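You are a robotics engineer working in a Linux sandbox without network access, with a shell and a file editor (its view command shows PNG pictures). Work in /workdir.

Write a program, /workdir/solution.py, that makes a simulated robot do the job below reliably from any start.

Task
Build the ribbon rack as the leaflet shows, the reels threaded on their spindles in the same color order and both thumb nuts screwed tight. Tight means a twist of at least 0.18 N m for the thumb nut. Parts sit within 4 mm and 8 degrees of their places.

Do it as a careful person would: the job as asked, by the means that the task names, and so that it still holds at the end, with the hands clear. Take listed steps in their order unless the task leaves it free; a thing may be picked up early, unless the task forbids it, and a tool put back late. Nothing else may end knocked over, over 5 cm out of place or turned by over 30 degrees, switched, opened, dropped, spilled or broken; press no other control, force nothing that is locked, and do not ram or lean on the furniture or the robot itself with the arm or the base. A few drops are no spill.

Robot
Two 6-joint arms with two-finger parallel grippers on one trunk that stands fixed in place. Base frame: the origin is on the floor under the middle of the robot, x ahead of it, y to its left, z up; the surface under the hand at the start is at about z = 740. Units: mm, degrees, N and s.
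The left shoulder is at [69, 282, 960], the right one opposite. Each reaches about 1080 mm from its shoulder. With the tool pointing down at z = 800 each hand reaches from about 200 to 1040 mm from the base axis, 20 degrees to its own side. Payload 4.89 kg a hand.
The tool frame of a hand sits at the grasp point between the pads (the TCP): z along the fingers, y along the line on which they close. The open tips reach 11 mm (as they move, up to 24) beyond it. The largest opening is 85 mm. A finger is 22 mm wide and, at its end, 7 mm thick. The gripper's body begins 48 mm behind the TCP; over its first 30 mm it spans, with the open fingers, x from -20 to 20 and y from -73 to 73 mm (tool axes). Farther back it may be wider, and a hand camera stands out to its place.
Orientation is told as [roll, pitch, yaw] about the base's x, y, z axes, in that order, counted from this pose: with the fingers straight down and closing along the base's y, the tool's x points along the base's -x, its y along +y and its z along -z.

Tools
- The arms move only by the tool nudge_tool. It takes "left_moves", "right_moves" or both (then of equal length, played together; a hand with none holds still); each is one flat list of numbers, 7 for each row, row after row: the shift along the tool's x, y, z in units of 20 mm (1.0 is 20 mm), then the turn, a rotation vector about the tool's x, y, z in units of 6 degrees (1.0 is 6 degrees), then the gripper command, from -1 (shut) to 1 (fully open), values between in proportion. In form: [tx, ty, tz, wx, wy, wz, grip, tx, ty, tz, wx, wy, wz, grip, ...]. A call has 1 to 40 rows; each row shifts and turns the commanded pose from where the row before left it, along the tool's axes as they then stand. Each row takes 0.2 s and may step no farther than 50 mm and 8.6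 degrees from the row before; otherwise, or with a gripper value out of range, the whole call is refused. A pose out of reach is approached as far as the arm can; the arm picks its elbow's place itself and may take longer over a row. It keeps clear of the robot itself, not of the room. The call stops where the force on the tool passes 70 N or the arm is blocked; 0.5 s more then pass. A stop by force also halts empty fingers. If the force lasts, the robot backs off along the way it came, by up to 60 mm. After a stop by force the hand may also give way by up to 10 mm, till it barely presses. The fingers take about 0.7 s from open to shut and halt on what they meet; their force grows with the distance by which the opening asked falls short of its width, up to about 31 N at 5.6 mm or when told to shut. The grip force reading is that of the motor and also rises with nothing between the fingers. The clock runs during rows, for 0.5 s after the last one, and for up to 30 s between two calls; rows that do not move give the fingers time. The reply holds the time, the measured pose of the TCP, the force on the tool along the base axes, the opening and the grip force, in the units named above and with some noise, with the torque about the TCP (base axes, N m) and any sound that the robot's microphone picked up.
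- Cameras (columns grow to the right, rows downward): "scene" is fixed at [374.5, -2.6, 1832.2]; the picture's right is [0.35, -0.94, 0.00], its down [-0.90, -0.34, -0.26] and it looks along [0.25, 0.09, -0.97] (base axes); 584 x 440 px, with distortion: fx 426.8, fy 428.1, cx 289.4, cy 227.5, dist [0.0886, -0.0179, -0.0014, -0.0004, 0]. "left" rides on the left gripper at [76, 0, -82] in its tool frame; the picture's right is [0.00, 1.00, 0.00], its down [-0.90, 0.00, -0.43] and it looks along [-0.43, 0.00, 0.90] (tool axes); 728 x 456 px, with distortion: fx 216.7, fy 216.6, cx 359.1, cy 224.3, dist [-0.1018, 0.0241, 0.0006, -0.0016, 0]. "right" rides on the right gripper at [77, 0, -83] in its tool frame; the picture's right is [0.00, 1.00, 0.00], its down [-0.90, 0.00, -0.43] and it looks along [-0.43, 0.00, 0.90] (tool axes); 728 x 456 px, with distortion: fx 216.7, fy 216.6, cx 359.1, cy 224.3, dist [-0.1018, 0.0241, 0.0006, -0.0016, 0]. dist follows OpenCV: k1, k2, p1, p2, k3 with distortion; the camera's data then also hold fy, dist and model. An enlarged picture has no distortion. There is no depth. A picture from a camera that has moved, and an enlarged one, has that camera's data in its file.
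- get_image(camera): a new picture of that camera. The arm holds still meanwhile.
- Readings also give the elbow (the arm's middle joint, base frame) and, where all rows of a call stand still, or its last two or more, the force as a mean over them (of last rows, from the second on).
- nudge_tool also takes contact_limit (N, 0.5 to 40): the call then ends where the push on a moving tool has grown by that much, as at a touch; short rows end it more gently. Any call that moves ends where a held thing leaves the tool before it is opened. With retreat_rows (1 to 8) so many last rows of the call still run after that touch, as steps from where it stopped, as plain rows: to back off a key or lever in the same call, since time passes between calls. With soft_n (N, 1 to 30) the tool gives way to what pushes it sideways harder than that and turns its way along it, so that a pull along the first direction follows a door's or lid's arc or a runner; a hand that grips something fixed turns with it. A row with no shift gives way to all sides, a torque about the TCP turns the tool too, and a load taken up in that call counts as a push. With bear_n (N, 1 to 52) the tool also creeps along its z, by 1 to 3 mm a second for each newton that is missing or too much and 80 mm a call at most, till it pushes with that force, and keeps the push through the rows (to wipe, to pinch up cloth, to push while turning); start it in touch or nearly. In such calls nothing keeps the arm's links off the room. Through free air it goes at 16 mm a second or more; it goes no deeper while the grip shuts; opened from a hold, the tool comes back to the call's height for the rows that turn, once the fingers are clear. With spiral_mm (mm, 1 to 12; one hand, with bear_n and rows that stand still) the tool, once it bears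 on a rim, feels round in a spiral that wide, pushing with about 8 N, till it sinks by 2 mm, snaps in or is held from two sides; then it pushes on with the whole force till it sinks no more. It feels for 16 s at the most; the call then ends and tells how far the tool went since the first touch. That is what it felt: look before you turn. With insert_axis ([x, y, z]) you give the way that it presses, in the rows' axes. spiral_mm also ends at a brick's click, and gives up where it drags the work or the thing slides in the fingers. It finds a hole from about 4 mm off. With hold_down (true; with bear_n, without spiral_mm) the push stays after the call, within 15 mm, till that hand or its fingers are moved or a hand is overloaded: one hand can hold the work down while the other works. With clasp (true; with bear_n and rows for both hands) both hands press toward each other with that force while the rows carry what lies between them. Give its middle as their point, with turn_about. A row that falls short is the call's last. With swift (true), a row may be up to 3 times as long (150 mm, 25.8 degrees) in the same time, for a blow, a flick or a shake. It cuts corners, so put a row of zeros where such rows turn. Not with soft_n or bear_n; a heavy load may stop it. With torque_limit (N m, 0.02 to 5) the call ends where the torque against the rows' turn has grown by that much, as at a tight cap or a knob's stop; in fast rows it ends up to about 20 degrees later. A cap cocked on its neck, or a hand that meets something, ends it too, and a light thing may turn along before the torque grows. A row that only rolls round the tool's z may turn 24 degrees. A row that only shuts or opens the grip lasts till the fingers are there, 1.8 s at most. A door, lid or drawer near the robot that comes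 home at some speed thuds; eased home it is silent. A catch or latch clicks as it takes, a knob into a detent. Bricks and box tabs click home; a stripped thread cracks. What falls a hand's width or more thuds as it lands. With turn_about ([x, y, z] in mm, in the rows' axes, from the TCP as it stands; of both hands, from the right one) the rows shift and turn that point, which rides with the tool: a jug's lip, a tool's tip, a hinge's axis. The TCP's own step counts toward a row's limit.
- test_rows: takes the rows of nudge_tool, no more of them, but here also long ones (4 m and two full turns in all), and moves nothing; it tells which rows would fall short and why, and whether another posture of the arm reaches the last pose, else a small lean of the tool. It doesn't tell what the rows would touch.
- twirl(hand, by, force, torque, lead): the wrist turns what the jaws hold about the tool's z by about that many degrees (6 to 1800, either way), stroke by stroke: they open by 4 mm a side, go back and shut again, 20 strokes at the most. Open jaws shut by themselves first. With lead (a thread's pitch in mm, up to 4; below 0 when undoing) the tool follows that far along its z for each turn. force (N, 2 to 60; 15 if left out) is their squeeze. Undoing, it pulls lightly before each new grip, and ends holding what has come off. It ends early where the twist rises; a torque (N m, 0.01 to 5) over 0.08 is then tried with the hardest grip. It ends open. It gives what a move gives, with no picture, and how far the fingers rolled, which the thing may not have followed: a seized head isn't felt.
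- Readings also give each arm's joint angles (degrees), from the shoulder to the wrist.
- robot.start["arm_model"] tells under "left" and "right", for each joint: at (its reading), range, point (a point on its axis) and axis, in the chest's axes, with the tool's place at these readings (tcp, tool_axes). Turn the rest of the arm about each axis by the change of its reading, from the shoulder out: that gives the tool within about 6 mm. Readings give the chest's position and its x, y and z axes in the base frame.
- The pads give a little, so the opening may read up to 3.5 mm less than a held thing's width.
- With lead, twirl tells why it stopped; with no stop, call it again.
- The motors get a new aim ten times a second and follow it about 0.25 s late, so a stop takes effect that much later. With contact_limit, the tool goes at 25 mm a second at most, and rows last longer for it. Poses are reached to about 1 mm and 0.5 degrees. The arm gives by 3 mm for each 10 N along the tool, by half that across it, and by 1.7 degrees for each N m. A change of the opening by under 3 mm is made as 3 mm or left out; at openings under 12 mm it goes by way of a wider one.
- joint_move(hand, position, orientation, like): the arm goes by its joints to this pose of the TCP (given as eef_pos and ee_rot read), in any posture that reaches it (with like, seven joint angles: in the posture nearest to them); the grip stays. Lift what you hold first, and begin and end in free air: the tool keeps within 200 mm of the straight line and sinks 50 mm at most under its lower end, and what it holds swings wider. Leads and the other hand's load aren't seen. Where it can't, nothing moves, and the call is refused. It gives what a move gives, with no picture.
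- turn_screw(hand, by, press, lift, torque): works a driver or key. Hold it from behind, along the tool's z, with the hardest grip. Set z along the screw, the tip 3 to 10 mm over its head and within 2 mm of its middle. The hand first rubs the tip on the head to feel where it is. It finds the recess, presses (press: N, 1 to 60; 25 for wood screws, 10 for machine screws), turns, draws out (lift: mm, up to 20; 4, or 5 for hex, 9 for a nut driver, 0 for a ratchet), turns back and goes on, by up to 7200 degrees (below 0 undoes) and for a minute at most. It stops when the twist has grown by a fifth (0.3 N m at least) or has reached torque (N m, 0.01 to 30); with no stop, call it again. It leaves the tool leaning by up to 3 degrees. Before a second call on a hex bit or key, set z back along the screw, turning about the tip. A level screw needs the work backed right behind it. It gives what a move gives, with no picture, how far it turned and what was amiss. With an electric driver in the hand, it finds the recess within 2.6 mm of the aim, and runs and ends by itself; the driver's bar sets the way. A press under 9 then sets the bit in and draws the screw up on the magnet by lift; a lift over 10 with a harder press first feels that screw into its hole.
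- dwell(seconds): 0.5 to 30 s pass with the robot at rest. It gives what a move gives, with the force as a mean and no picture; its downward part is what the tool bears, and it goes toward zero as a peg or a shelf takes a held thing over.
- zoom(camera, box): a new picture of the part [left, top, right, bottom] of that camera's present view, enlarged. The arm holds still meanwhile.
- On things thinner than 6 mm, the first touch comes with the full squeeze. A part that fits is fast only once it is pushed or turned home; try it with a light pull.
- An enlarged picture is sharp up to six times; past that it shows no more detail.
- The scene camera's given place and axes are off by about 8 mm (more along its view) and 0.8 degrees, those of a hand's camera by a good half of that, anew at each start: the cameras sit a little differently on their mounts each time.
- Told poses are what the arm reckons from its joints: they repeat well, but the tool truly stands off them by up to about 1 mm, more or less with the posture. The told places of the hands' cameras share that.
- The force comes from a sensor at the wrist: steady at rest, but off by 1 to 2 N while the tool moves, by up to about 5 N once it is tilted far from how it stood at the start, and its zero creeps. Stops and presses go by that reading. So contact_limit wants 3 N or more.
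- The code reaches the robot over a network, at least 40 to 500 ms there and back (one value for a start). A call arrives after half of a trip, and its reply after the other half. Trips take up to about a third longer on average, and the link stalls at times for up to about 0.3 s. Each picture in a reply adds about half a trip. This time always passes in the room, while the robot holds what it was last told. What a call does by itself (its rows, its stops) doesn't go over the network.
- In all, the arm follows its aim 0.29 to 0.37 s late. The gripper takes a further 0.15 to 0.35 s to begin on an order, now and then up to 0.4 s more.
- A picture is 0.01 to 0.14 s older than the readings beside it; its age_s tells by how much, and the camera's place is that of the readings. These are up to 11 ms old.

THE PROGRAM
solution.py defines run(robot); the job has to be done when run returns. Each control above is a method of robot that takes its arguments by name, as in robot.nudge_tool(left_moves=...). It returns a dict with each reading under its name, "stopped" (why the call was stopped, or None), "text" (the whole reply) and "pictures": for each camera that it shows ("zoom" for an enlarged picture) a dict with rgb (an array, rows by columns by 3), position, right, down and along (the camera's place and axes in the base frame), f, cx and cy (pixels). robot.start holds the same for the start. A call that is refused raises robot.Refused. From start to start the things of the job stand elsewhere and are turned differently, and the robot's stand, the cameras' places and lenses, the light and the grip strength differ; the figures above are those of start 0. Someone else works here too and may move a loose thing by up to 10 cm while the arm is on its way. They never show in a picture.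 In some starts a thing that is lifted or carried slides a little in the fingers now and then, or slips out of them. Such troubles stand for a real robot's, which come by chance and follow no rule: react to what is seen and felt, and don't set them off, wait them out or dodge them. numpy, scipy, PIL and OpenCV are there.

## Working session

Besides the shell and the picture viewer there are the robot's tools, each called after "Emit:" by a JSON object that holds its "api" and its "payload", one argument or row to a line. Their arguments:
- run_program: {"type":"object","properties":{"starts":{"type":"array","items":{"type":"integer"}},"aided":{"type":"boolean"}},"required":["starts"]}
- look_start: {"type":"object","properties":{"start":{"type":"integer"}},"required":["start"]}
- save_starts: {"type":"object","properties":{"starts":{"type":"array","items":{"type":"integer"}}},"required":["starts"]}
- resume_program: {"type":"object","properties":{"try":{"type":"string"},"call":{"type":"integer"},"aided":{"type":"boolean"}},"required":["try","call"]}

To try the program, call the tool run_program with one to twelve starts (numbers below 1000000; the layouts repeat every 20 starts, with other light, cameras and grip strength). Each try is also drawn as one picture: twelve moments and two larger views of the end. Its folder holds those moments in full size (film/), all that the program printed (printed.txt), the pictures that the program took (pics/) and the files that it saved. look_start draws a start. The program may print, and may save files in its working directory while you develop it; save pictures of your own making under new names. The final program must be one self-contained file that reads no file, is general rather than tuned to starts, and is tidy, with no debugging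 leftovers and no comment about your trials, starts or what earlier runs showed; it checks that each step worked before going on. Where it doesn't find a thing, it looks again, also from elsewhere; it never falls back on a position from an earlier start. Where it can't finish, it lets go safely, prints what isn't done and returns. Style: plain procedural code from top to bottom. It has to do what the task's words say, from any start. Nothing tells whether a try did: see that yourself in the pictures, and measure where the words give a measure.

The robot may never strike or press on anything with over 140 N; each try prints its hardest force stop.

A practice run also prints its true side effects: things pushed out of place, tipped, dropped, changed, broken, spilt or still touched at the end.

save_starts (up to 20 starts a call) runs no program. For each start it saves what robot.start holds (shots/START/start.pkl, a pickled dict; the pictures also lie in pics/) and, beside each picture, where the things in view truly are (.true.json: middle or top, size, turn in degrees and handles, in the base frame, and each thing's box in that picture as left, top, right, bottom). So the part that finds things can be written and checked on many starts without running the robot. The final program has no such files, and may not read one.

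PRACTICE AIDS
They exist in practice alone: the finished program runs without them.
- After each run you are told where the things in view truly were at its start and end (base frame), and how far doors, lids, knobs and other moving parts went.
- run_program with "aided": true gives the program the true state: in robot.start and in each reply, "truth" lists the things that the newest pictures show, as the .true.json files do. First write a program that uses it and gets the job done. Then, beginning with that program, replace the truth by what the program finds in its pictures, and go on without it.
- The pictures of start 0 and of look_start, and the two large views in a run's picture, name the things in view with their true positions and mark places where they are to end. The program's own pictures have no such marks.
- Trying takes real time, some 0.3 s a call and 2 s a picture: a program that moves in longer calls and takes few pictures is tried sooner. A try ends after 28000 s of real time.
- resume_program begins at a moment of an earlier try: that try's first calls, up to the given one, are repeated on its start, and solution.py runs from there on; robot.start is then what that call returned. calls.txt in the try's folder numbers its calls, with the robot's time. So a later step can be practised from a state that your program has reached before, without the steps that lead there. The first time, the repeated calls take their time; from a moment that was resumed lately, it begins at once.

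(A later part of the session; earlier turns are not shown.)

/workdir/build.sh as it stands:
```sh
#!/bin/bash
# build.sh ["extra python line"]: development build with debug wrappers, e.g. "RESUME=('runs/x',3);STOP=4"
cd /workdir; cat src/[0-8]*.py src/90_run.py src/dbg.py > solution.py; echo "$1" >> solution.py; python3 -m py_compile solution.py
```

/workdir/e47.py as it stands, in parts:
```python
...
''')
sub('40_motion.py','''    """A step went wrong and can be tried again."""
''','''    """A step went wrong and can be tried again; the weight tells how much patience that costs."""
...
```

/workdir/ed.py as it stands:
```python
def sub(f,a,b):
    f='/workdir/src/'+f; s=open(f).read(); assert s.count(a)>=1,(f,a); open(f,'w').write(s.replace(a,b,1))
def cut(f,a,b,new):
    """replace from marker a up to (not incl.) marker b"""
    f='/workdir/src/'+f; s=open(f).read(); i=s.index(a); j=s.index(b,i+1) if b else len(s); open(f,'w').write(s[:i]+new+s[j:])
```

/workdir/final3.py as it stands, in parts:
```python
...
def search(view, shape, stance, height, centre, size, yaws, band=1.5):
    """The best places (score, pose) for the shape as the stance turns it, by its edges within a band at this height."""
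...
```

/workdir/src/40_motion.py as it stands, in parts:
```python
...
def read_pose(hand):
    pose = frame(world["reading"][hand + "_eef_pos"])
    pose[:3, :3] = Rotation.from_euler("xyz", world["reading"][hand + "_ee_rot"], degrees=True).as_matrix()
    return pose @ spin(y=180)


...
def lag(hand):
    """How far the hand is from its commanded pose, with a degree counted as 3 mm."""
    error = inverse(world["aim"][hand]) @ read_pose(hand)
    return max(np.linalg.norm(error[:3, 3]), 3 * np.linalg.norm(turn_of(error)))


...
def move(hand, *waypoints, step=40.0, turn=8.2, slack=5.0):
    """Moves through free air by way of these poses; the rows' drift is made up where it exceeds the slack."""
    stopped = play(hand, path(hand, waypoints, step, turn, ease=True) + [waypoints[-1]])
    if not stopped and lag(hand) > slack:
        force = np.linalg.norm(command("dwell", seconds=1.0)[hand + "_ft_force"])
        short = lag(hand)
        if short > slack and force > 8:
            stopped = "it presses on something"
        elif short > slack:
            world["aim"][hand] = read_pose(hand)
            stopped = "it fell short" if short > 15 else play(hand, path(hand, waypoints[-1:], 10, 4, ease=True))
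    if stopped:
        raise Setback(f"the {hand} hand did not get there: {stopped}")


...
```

View /workdir/runs/067_start462/film.png

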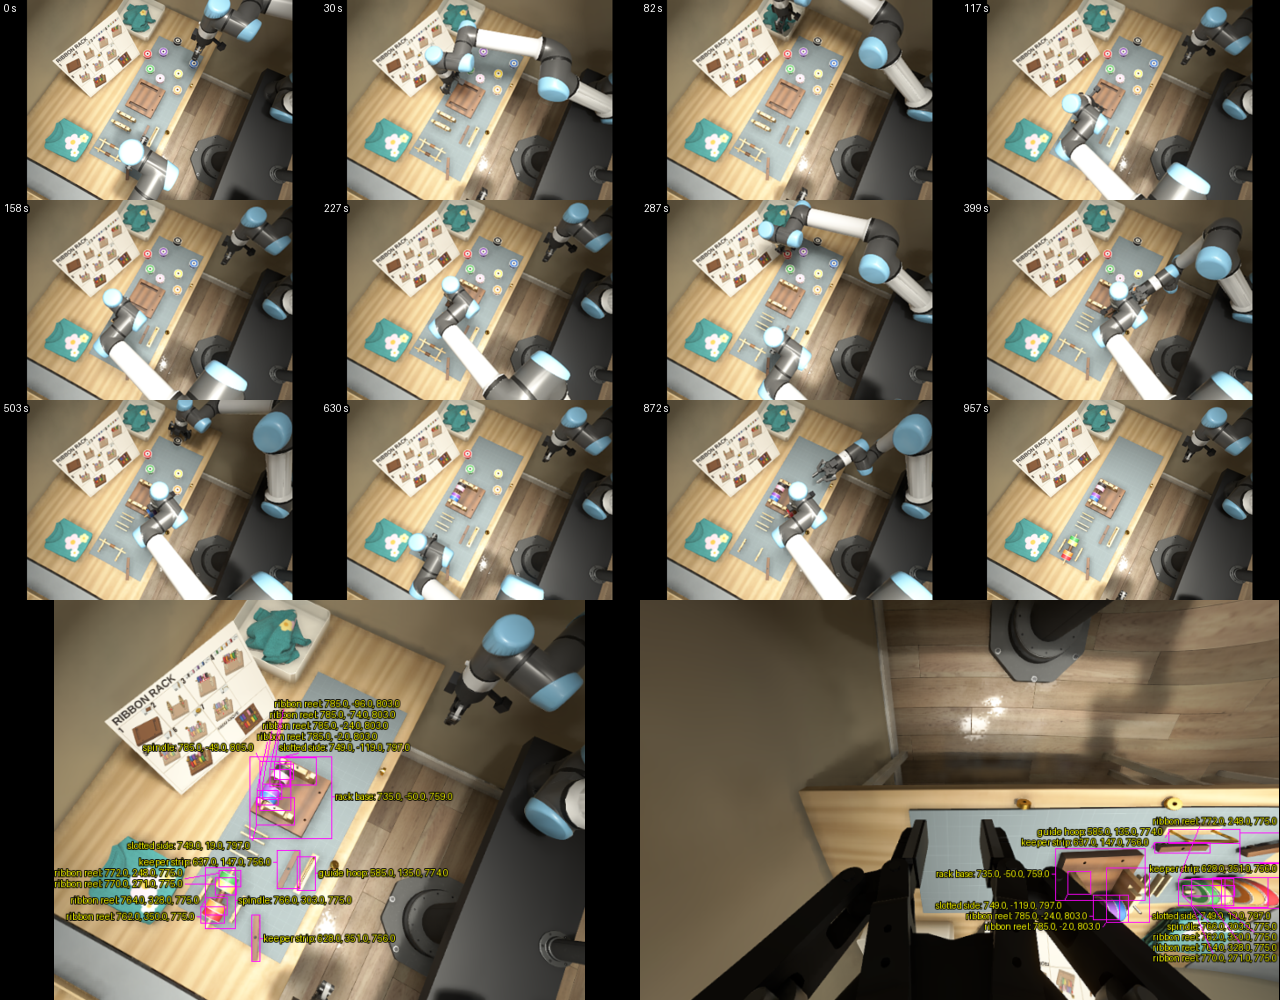

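View /workdir/v/m.png

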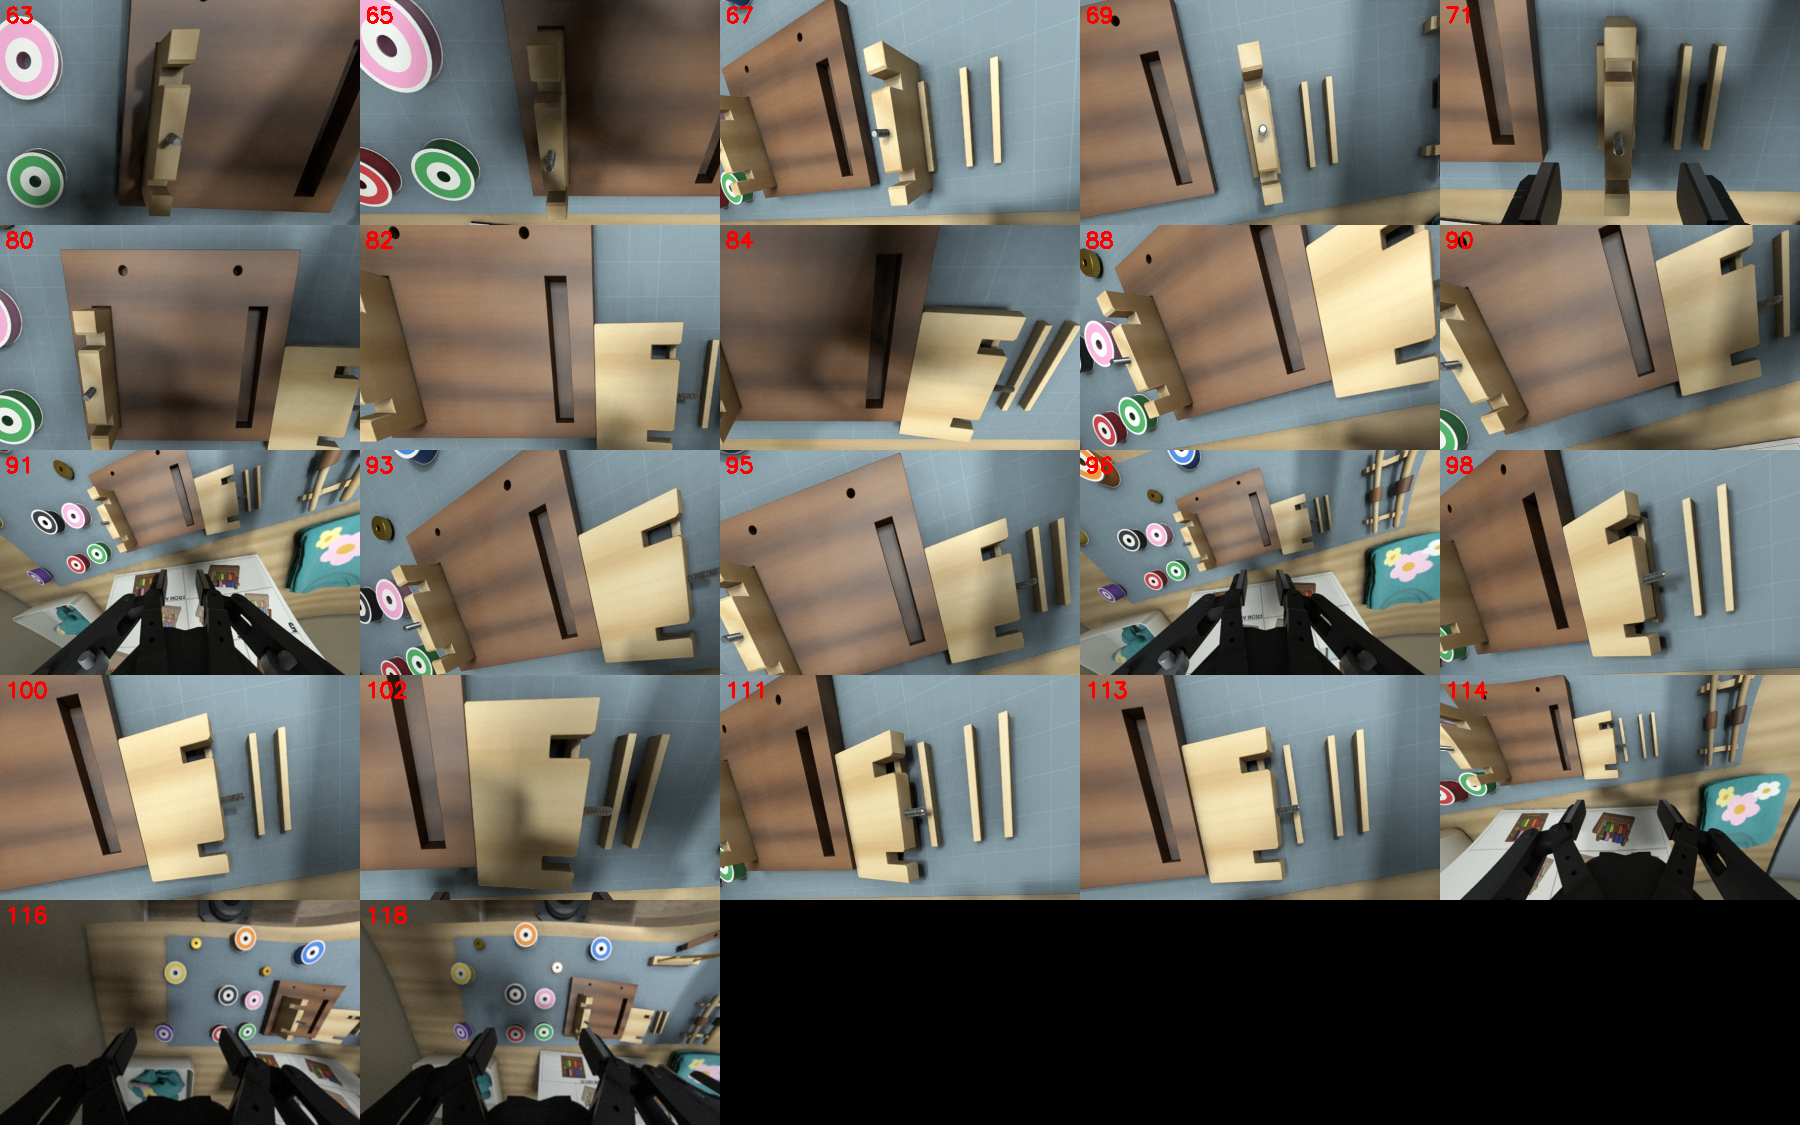

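```bash
cd /workdir && cat > solution.py <<'E'
def run(robot):
    print(robot.start["text"])
    print(robot.dwell(seconds=1.0)["text"])
    print(robot.dwell(seconds=3.0)["text"])
    robot.get_image(camera="scene"); robot.get_image(camera="left"); robot.get_image(camera="right")
E
```

```text
(no output)
```

Emit:
{"api": "resume_program", "payload": {
  "try": "runs/067_start462",
  "call": 384
}}

```text
start 462: the program ran to its end; ended at 878 s after 5 calls; force stops 0; side effects: ribbon spindle is still touched; picture: runs/068_start462/film.png
truly, at the start (base frame, mm): rack base middle [735.0, -50.0, 759.0], turned -90.0 degrees; slotted side middle [775.0, 105.0, 793.0], turned -90.0 degrees; keeper strip middle [637.0, 147.0, 756.0], turned 2.0 degrees; slotted side middle [775.0, 165.0, 793.0], turned -90.0 degrees; keeper strip middle [628.0, 351.0, 756.0], turned -153.0 degrees; spindle middle [765.0, 286.0, 765.0], turned 90.0 degrees; ribbon reel middle [864.0, -315.0, 759.0], turned -178.0 degrees; ribbon reel middle [586.0, -187.0, 759.0], turned -32.0 degrees; ribbon reel middle [628.0, -286.0, 759.0], turned 51.0 degrees; ribbon reel middle [800.0, -230.0, 759.0], turned -90.0 degrees; spindle middle [765.0, 336.0, 765.0], turned 90.0 degrees; ribbon reel middle [571.0, -395.0, 759.0], turned 42.0 degrees; ribbon reel middle [781.0, -377.0, 759.0], turned -47.0 degrees; ribbon reel middle [715.0, -204.0, 759.0], turned -80.0 degrees; ribbon reel middle [735.0, -492.0, 757.0], turned 12.0 degrees; guide hoop middle [585.0, 135.0, 774.0], turned -90.0 degrees
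truly, at the end (base frame, mm): rack base middle [735.0, -50.0, 759.0], turned -90.0 degrees; slotted side middle [749.0, -119.0, 797.0], turned -90.0 degrees; keeper strip middle [637.0, 147.0, 756.0], turned 2.0 degrees; slotted side middle [749.0, 19.0, 797.0], turned -90.0 degrees; keeper strip middle [628.0, 351.0, 756.0], turned -153.0 degrees; spindle middle [627.0, 2.0, 883.0], turned 150.0 degrees; ribbon reel middle [651.0, 43.0, 881.0], turned -33.0 degrees; ribbon reel middle [639.0, 24.0, 881.0], turned 150.0 degrees; ribbon reel middle [611.0, -25.0, 882.0], turned 150.0 degrees; ribbon reel middle [600.0, -45.0, 882.0], turned -30.0 degrees; spindle middle [785.0, -49.0, 805.0], turned 180.0 degrees; ribbon reel middle [785.0, -2.0, 803.0], turned 0.0 degrees; ribbon reel middle [785.0, -24.0, 803.0], turned 180.0 degrees; ribbon reel middle [785.0, -74.0, 803.0], turned 0.0 degrees; ribbon reel middle [785.0, -96.0, 803.0], turned 0.0 degrees; guide hoop middle [585.0, 135.0, 774.0], turned -90.0 degrees
t: 870.6
left_eef_pos: [627.3, 2.4, 896.8]
left_ee_rot: [0.4, 0.3, 60.1]
left_ft_force: [0.3, -0.4, -0.6]
left_moment: [0.11, 0.03, 0.01]
left_finger_gap: 17.3
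left_grip_force: 35.7
left_joint angles: [25.3, 34.4, 0.0, 81.4, 115.4, 89.7, 85.4]
left_elbow: [273.9, 310.8, 1310.9]
right_eef_pos: [607.0, -198.8, 915.2]
right_ee_rot: [0.7, -74.9, 59.5]
right_ft_force: [-1.0, -0.4, -8.6]
right_moment: [1.07, -0.6, -0.02]
right_finger_gap: 32.4
right_grip_force: 0.0
right_joint angles: [-15.7, 37.7, 0.0, 131.2, 210.9, 20.6, -45.9]
right_elbow: [312.1, -483.0, 1296.0]
right joints allow a turn about the tool's z of: [220.0, -130.0]
chest position: [0.1, 0.1, 960.0]
chest axes: [[1.0, 0.0, 0.0], [0.0, 1.0, 0.0], [0.0, 0.0, 1.0]]
t: 872.4
left_eef_pos: [627.3, 2.4, 896.8]
left_ee_rot: [0.4, 0.3, 60.1]
left_ft_force: [0.5, -0.5, -0.8]
left_mean force: [0.5, -0.45, -0.69]
left_moment: [0.12, 0.07, 0.01]
left_finger_gap: 17.3
left_grip_force: 36.2
left_joint angles: [25.3, 34.4, 0.0, 81.4, 115.4, 89.7, 85.4]
left_elbow: [273.9, 310.8, 1310.9]
right_eef_pos: [607.2, -198.9, 915.2]
right_ee_rot: [0.9, -74.9, 59.3]
right_ft_force: [-0.8, -0.4, -8.9]
right_mean force: [-0.75, -0.37, -8.81]
right_moment: [1.12, -0.62, 0.0]
right_finger_gap: 32.4
right_grip_force: 0.1
right_joint angles: [-15.7, 37.8, 0.0, 131.1, 210.9, 20.6, -45.9]
right_elbow: [312.1, -484.1, 1295.9]
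chest position: [0.1, 0.1, 960.0]
chest axes: [[1.0, 0.0, 0.0], [0.0, 1.0, 0.0], [0.0, 0.0, 1.0]]
t: 876.3
left_eef_pos: [627.2, 2.4, 896.8]
left_ee_rot: [0.4, 0.3, 60.1]
left_ft_force: [0.7, -0.5, -0.7]
left_mean force: [0.5, -0.44, -0.71]
left_moment: [0.12, 0.09, 0.01]
left_finger_gap: 17.3
left_grip_force: 35.9
left_joint angles: [25.3, 34.4, 0.0, 81.4, 115.4, 89.7, 85.4]
left_elbow: [273.9, 310.8, 1310.9]
right_eef_pos: [607.2, -198.9, 915.2]
right_ee_rot: [0.9, -74.9, 59.3]
right_ft_force: [-0.9, -0.4, -8.5]
right_mean force: [-0.8, -0.42, -8.76]
right_moment: [1.06, -0.6, -0.01]
right_finger_gap: 32.4
right_grip_force: 0.0
right_joint angles: [-15.7, 37.8, 0.0, 131.1, 210.9, 20.6, -45.9]
right_elbow: [312.1, -484.1, 1295.9]
chest position: [0.1, 0.1, 960.0]
chest axes: [[1.0, 0.0, 0.0], [0.0, 1.0, 0.0], [0.0, 0.0, 1.0]]
```

View /workdir/runs/067_start462/film/10_872s.png

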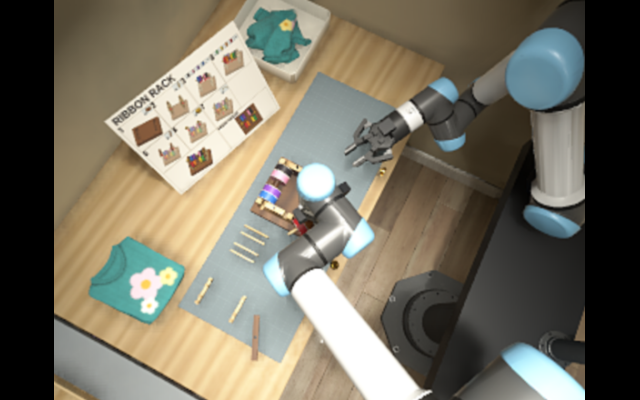

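```bash
cd /workdir && cp final3.py solution.py && cat > /tmp/a.py <<'E'
import glob,re,numpy as np
rows=[]
for d in sorted(glob.glob('runs/0[3-6]*_start*')):
    try: L=open(d+'/log.txt').read().split('\n')
    except: continue
    F=[eval(re.search(r' F (\[[^\]]*\])',l).group(1)) for l in L if "call nudge_tool right {'contact_limit': 6}" in l and 'touch' not in l and float(re.search(r'\} \[[^,]*, [^,]*, ([^\]]*)\]',l).group(1))>850 and float(re.search(r'gap ([\d.]+)',l).group(1))>50]
    if len(F)>3: rows.append((np.linalg.norm(F,axis=1).max(),np.median(np.array(F)[:,2]),d))
rows.sort(reverse=True); print(len(rows))
for r in rows[:15]: print(round(r[0],1),round(r[1],1),r[2])
print(np.percentile([r[0] for r in rows],[10,50,75,90,97]))
E
python3 /tmp/a.py; grep -h -B3 'presses on something' runs/0[3-6]*/log.txt | cut -c1-220 | tail -40
```

```text
127
8.8 4.7 runs/040_start245
8.7 1.3 runs/047_start333
8.4 5.4 runs/047_start305
7.8 -3.5 runs/045_start279
7.5 -4.6 runs/046_start280
7.5 5.4 runs/048_start109
7.5 -0.9 runs/047_start322
7.4 -3.6 runs/058_start420
7.2 -1.1 runs/045_start273
7.2 -0.4 runs/061_start413
7.0 -0.9 runs/045_start275
6.9 0.5 runs/039_start232
6.8 -3.0 runs/066_start343
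6.6 -5.8 runs/046_start281
6.5 -0.2 runs/058_start413
[1.89899219 4.04227659 5.17574669 6.67163394 7.58458264]
--
[221 489s] find_base [685.4   -1.28 769.59   0.     0.     0.41] 0.75
[223 493s] LAG right 12.7 [699.4  -70.18 838.13   0.    -0.     0.41] [700.7 -69.9 850.8   0.   -0.3   0.2]
[224 495s] LAG right 12.8 [699.4  -70.18 838.13   0.    -0.     0.41] [701.  -69.8 850.8   0.1  -0.4   0.2]
[224 495s] SETBACK the right hand did not get there: it presses on something
--
[233 512s] find_base [685.52  -1.29 769.64   0.     0.     0.41] 0.75
[234 514s] LAG right 4.7 [699.26 -70.28 850.49   0.15   0.02   0.08] [699.8 -70.4 855.2  -0.1  -0.    0.2]
[235 516s] LAG right 4.8 [699.26 -70.28 850.49   0.15   0.02   0.08] [700.1 -70.3 855.2   0.   -0.    0.2]
[235 516s] SETBACK the right hand did not get there: it presses on something
--
[253 555s] find_base [685.51  -1.63 769.65   0.     0.     0.44] 0.75
[255 559s] LAG right 10.7 [699.45 -70.14 836.79   0.18   0.26   0.33] [699.6 -69.7 847.5   0.3  -0.2   0.3]
[256 561s] LAG right 10.7 [699.45 -70.14 836.79   0.18   0.26   0.33] [699.9 -69.7 847.5   0.3  -0.2   0.4]
[256 561s] SETBACK the right hand did not get there: it presses on something
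--
[667 1589s] choose_grip 150 [ 15.    25.37   9.99   0.    98.04 150.96] room -8.2
[668 1597s] LAG left 33.8 [757.74 119.95 828.15 -23.99   0.29  -1.27] [759.6  122.7  861.8  -26.91  -0.07  -1.88]
[669 1598s] LAG left 33.8 [757.74 119.95 828.15 -23.99   0.29  -1.27] [760.1  122.4  861.8  -26.91  -0.17  -1.91]
[669 1598s] SETBACK the left hand did not get there: it presses on something
--
[455 948s] LAG left 2.6 [792.94 -50.35 951.39  -0.    -0.    -0.49] [793.2 -51.  952.6  -0.3   0.8  -0.3]
[459 954s] LAG left 10.6 [768.08 -21.35 951.38  -0.    -0.   -16.57] [768.4  -26.9  960.4   -1.18  -0.44 -16.01]
[460 956s] LAG left 9.8 [768.08 -21.35 951.38  -0.    -0.   -16.57] [768.4  -26.4  959.8   -1.28  -0.43 -16.11]
[460 956s] SETBACK the left hand did not get there: it presses on something
--
[81 191s] find_base [784.85 -99.05 769.71   0.     0.     0.05] 0.98
[83 196s] LAG left 6.4 [797.87 -29.56 837.86  -0.01   0.23  -0.04] [799.7 -29.8 844.   -0.1  -0.    0. ]
[84 197s] LAG left 6.4 [797.87 -29.56 837.86  -0.01   0.23  -0.04] [799.7 -29.8 844.   -0.1  -0.1   0.1]
[84 197s] SETBACK the left hand did not get there: it presses on something
--
[541 1272s] choose_grip 30 [  3.5   16.47   5.48 -43.92  54.23  68.94] room -10.6
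[542 1281s] LAG right 5.6 [ 648.06  -37.78  841.51  -38.35  -19.36 -174.43] [ 650.8   -37.2   846.4   -37.2   -18.55 -174.77]
[543 1282s] LAG right 5.5 [ 648.06  -37.78  841.51  -38.35  -19.36 -174.43] [ 650.7   -37.3   846.3   -37.19  -18.85 -174.7 ]
[543 1282s] SETBACK the right hand did not get there: it presses on something
--
[930 2551s] LAG left 3.2 [592.7   29.19 819.27  -3.95 -24.65 -17.94] [593.2   29.4  822.4   -4.12 -24.76 -17.76]
[933 2555s] LAG left 21.8 [591.84  28.1  800.75  -3.95 -23.86 -18.62] [590.6   23.   821.9   -6.06 -25.37 -18.71]
[934 2557s] LAG left 21.8 [591.84  28.1  800.75  -3.95 -23.86 -18.62] [590.9   23.3  822.    -6.08 -25.37 -18.81]
[934 2557s] SETBACK the left hand did not get there: it presses on something
```

```bash
cd /workdir && python3 - <<'E'
exec(open('ed.py').read())
sub('40_motion.py','''        short = lag(hand)
        if short > slack and force > 8:
''','''        short, tilt = lag(hand), np.hypot(*read_pose(hand)[:2, 2])
        # The sensor's zero is the farther off the more the tool is tilted.
        if short > slack and force > 8 + 9 * tilt:
''')
E
for f in $(grep -l -E 'SETBACK the side slipped' runs/*/log.txt); do d=$(dirname $f); echo "$d forced=$(grep -c 'FORCED DROP side' $f) $(grep -A1 'FORCED DROP side' $f | grep 'dropped at' | sed 's/.*dropped at//' | tr '\n' ' ') | $(cat $d/printed.txt | head -1 | cut -c1-60) | $(grep -c SETBACK $f)"; done; grep -h 'slipped out' runs/*/log.txt | sed 's/.*SETBACK the //' | cut -d' ' -f1 | sort | uniq -c; grep -h 'FORCED DROP' runs/*/log.txt | awk '{print $5}' | sort | uniq -c; cat sm.py
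```

```text
runs/031_start44 forced=0  | The ribbon rack is built. | 2
runs/032_start202 forced=1  [13.72 68.72 87.67]  | limit') | 5
runs/032_start209 forced=2  | Stopped, as the fingers met something on the way to the spin | 13
runs/033_start205 forced=2  [12.97 67.32 68.13]  | Stopped, as the left hand did not get there: it is out of re | 14
runs/033_start207 forced=2  [ 13.89 -69.39  70.41]  [13.93 69.24 79.85]  | Stopped, as the fingers met something on the way to the keep | 13
runs/033_start210 forced=1  [ 14.97 -69.05  79.95]  | Stopped, as the left hand did not get there: it presses on s | 8
runs/033_start213 forced=1  [ 14.41  68.73 129.63]  | limit') | 6
runs/038_start210 forced=2  | Stopped, as the right hand did not get there: it presses on  | 12
runs/038_start211 forced=1  [ 40.25 154.2   72.47]  | limit') | 6
runs/038_start212 forced=1  [15.25 69.8  78.23]  | limit') | 10
runs/038_start213 forced=2  | limit') | 14
runs/038_start214 forced=1  [ 56.78  -0.64 181.41]  | limit') | 13
runs/045_start269 forced=0  | The ribbon rack is built. | 3
runs/046_start281 forced=0  | The ribbon rack is built. | 2
runs/058_start424 forced=0  | The ribbon rack is built. | 5
runs/059_start427 forced=0  | The ribbon rack is built. | 4
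runs/059_start428 forced=0  | Stopped, as the fingers missed the side. Not done: the right | 11
runs/061_start432 forced=0  | The ribbon rack is built. | 2
      1 
      1 <run_path>.Setback:
      5 hoop
     18 keeper
     19 nut
     27 reel
     21 side
      8 spindle
      2 hoop
      9 keeper
      5 nut
      8 reel
     18 side
      7 spindle
import sys,re
L=open(sys.argv[1]+'/log.txt').read().split('\n'); out=[]
for l in L:
    m=re.match(r'\[(\d+) (\d+)s\] +(.*)',l)
    if not m:
        if l.strip() and not l.startswith(' '): out.append('\n'+l[:150])
        continue
    n,t,r=m.groups()
    if r.startswith('==='): out.append(f"\n{n}:{r.split()[3][4:]}")
    elif r.startswith('SETBACK'): out.append(f"<<{n} {r[8:90]}>>")
    elif r.startswith('dropped at'): out.append('DROP'+''.join(f'{float(x):+.0f}' for x in r[12:-1].split()))
    elif r.startswith('feel_round'): out.append('sp'+r.split()[-1])
    elif r.startswith('lower'): out.append('h'+r.split()[-1])
    elif r.startswith('examine'):
        if r.endswith('None'): out.append(f"{n}:None({r.split()[2]})")
        else:
            a=r.split('->')[1]; sh=float(a.split(',')[3].strip(' )')); c=re.findall(r"\]', ([\d.]+), ([\d.]+)\)",a)
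            if sh<0.82 or (c and float(c[0][1])-float(c[0][0])<0.17): out.append(f"{n}:ex({r.split()[2][:9]} {sh} {c})")
    elif r.startswith('sight_part'):
        s=float(r.split(']')[1].split()[0])
        if s<0.75: out.append(f"{n}:sight{s}")
    elif r.startswith('find_base'):
        if float(r.split()[-1])<0.85: out.append(f"{n}:base{r.split()[-1]}")
    elif r.startswith('measure_held'):
        s=float(r.split(']')[1].split()[0]); te=re.search(r'TE \[(.*?)\]',r)
        e=max(abs(float(x)) for x in te.group(1).split()) if te else 0
        if s<0.75 or e>2.2: out.append(f"{n}:held({r.split()[2]} {s} TE{e})")
    elif r.startswith('choose_grip'):
        if float(r.split()[-1])<2: out.append(f"{n}:room{r.split()[-1]}")
    elif r.startswith('landed') and r.endswith('True'): out.append('LANDED')
    elif r.startswith(('lay_flat','tip_over','hand_over','put_down')): out.append(f"{n}:{r.split()[0]}")
    elif r.startswith('survey') and '[' in r: out.append('S')
    elif 'twirl' in r: out.append('tw'+''.join(re.findall(r'rolled: (\d+)',r))+('T' if 'torque asked' in r else '['+r.split('stopped:')[1][:70]+']' if 'stopped:' in r else ''))
    if re.search('sound|heard|thud|crack|click',r): out.append('('+re.search('thud|crack|click|sound',r)[0]+')')
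print(re.sub(r'(S )+S',lambda m:f'S*{m[0].count("S")}',' '.join(out)).replace(' slipped out of the','').strip().replace('\n',' | '))
```

```bash
cd /workdir && for d in 031_start44 045_start269 046_start281 058_start424 059_start427 059_start428 061_start432; do echo "## $d"; python3 sm.py runs/$d | tr '|' '\n' | grep -E ':side' | cut -c1-420; grep -E 'examine.*side' runs/$d/log.txt | cut -c1-130 | tail -4; done; ls runs | grep 428
```

```text
## 031_start44
 40:side h0.76  
 63:side (thud) <<78 the side left hand>> 86:None(side@637,-34,820) h0.19  
[45 115s] examine right side@624,54,820 t0 0.75 -> ('side@626,55,820 t0 0.89', 0.9, 'TE', '[ 1.2 -0.2  0.6]')
[70 162s] examine left side@624,114,820 t1 0.69 -> ('side@625,114,820 t0 0.92', 0.95, 'TE', '[ 0.  -0.8  0.5]')
[86 192s] examine right side@637,-34,820 t1 1.00 -> None
[91 210s] examine left side@656,14,820 t0 0.76 -> ('side@655,14,820 t0 0.90', 0.99, 'TE', '[ 0.4 -1.1  0.3]')
## 045_start269
 40:side <<51 the side left hand>> 59:sight0.18 <<59 the right side is not seen in its place>> h0.53  
 85:side 90:None(side@648,-19,823) h0.53  
[44 113s] examine left side@676,204,820 t0 0.70 -> ('side@675,204,820 t0 0.89', 0.91, 'TE', '[ 0.2 -0.5  0.3]')
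[65 151s] examine left side@677,187,820 t0 1.00 -> ('side@676,205,820 t0 0.92', 0.95, 'TE', '[-0.2 -0.6  0.3]')
[90 197s] examine left side@648,-19,823 t1 1.00 -> None
[94 213s] examine left side@676,265,820 t0 0.61 -> ('side@675,264,820 t0 0.91', 0.93, 'TE', '[ 0.4 -0.5  0.4]')
## 046_start281
 40:side <<51 the side left hand>> 59:sight0.23 <<59 the right side is not seen in its place>> h0.99  
 91:side 96:None(side@691,-120,830) h0.72  
[44 106s] examine left side@718,107,820 t0 0.66 -> ('side@718,108,820 t0 0.90', 0.93, 'TE', '[-0.8 -0.2  0.6]')
[66 149s] examine right side@732,-48,820 t0 1.00 -> ('side@730,-47,842 t0 0.87', 0.94, 'TE', '[-0.7  0.4  0.6]')
[96 197s] examine right side@691,-120,830 t1 1.00 -> None
[101 220s] examine left side@718,168,822 t2 0.64 -> ('side@720,168,820 t0 0.93', 0.96, 'TE', '[-0.3 -0.4  0.8]')
## 058_start424
 40:side h0.48  
 68:side (thud) <<80 the side left hand>> 88:sight0.43 <<88 the left side is not seen in its place>> 96:None(side@638,-67,820) 101:None(side@598,-35,818) h0.43  
[73 177s] examine left side@623,118,820 t0 0.71 -> ('side@625,115,819 t0 0.93', 0.96, 'TE', '[ 0.1  0.  -0.2]')
[96 214s] examine right side@638,-67,820 t0 1.00 -> None
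[101 230s] examine right side@598,-35,818 t3 1.00 -> None
[105 244s] examine right side@633,-13,842 t0 0.80 -> ('side@633,-13,842 t0 0.91', 0.95, 'TE', '[-0.8  0.2  0.4]')
## 059_start427
 40:side h0.35  
 66:side <<76 the side left hand>> h0.24  
[44 143s] examine left side@775,164,820 t1 0.79 -> ('side@775,165,820 t0 0.92', 0.94, 'TE', '[ 0.  -0.3  0.2]')
[70 194s] examine left side@775,104,820 t0 0.76 -> ('side@775,105,820 t0 0.92', 0.94, 'TE', '[-0.  -0.4  0.4]')
[83 231s] examine left side@775,106,820 t0 1.00 -> ('side@775,105,820 t0 0.90', 0.93, 'TE', '[-0.1 -0.2  0.4]')
## 059_start428
 40:side <<51 the side left hand>> 59:sight0.25 <<59 the right side is not seen in its place>> 66:None(side@776,151,820) 72:None(side@746,-64,819) 77:ex(side@776, 0.78 []) <<81 the fingers met something on the way to the side>> 88:ex(side@776, 0.79 []) <<92 the fingers met something on the way to the side>> 99:ex(side@776, 0.77 []) 99:room-4 <<103 the fingers met something on the way to the side>> 110:ex(side@776, 0.
[135 358s] examine left side@776,234,825 t14 0.68 -> ('side@776,243,824 t19 0.72', 0.74, 'TE', '[ 1.   3.  -0.9]')
[150 392s] examine left side@776,243,824 t19 0.62 -> ('side@777,243,824 t20 0.71', 0.73, 'TE', '[ 0.3  2.5 -0.8]')
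[163 423s] examine left side@777,243,824 t20 0.61 -> ('side@777,242,824 t20 0.71', 0.73, 'TE', '[ 0.4  2.4 -0.9]')
[176 454s] examine left side@777,242,824 t20 0.61 -> ('side@777,243,824 t22 0.74', 0.76, 'TE', '[ 1.2  1.8 -0.3]')
## 061_start432
 40:side <<54 the side left hand>> LANDED  
 62:side 67:None(side@698,-18,820) h0.13  
[44 136s] examine left side@725,265,820 t0 0.77 -> ('side@725,265,820 t0 0.84', 0.92, 'TE', '[ 0.1 -0.1  0.1]')
[67 174s] examine left side@698,-18,820 t0 1.00 -> None
[71 192s] examine left side@725,205,820 t0 0.76 -> ('side@725,205,820 t0 0.91', 0.93, 'TE', '[-0.2 -0.3  0.2]')
059_start428
060_start428
```

```bash
cd /workdir && ./build.sh "MAXSET=14;LIMIT=330;STOP=3;DROP={'side':(1,4,20)}"
```

```text
(no output)
```

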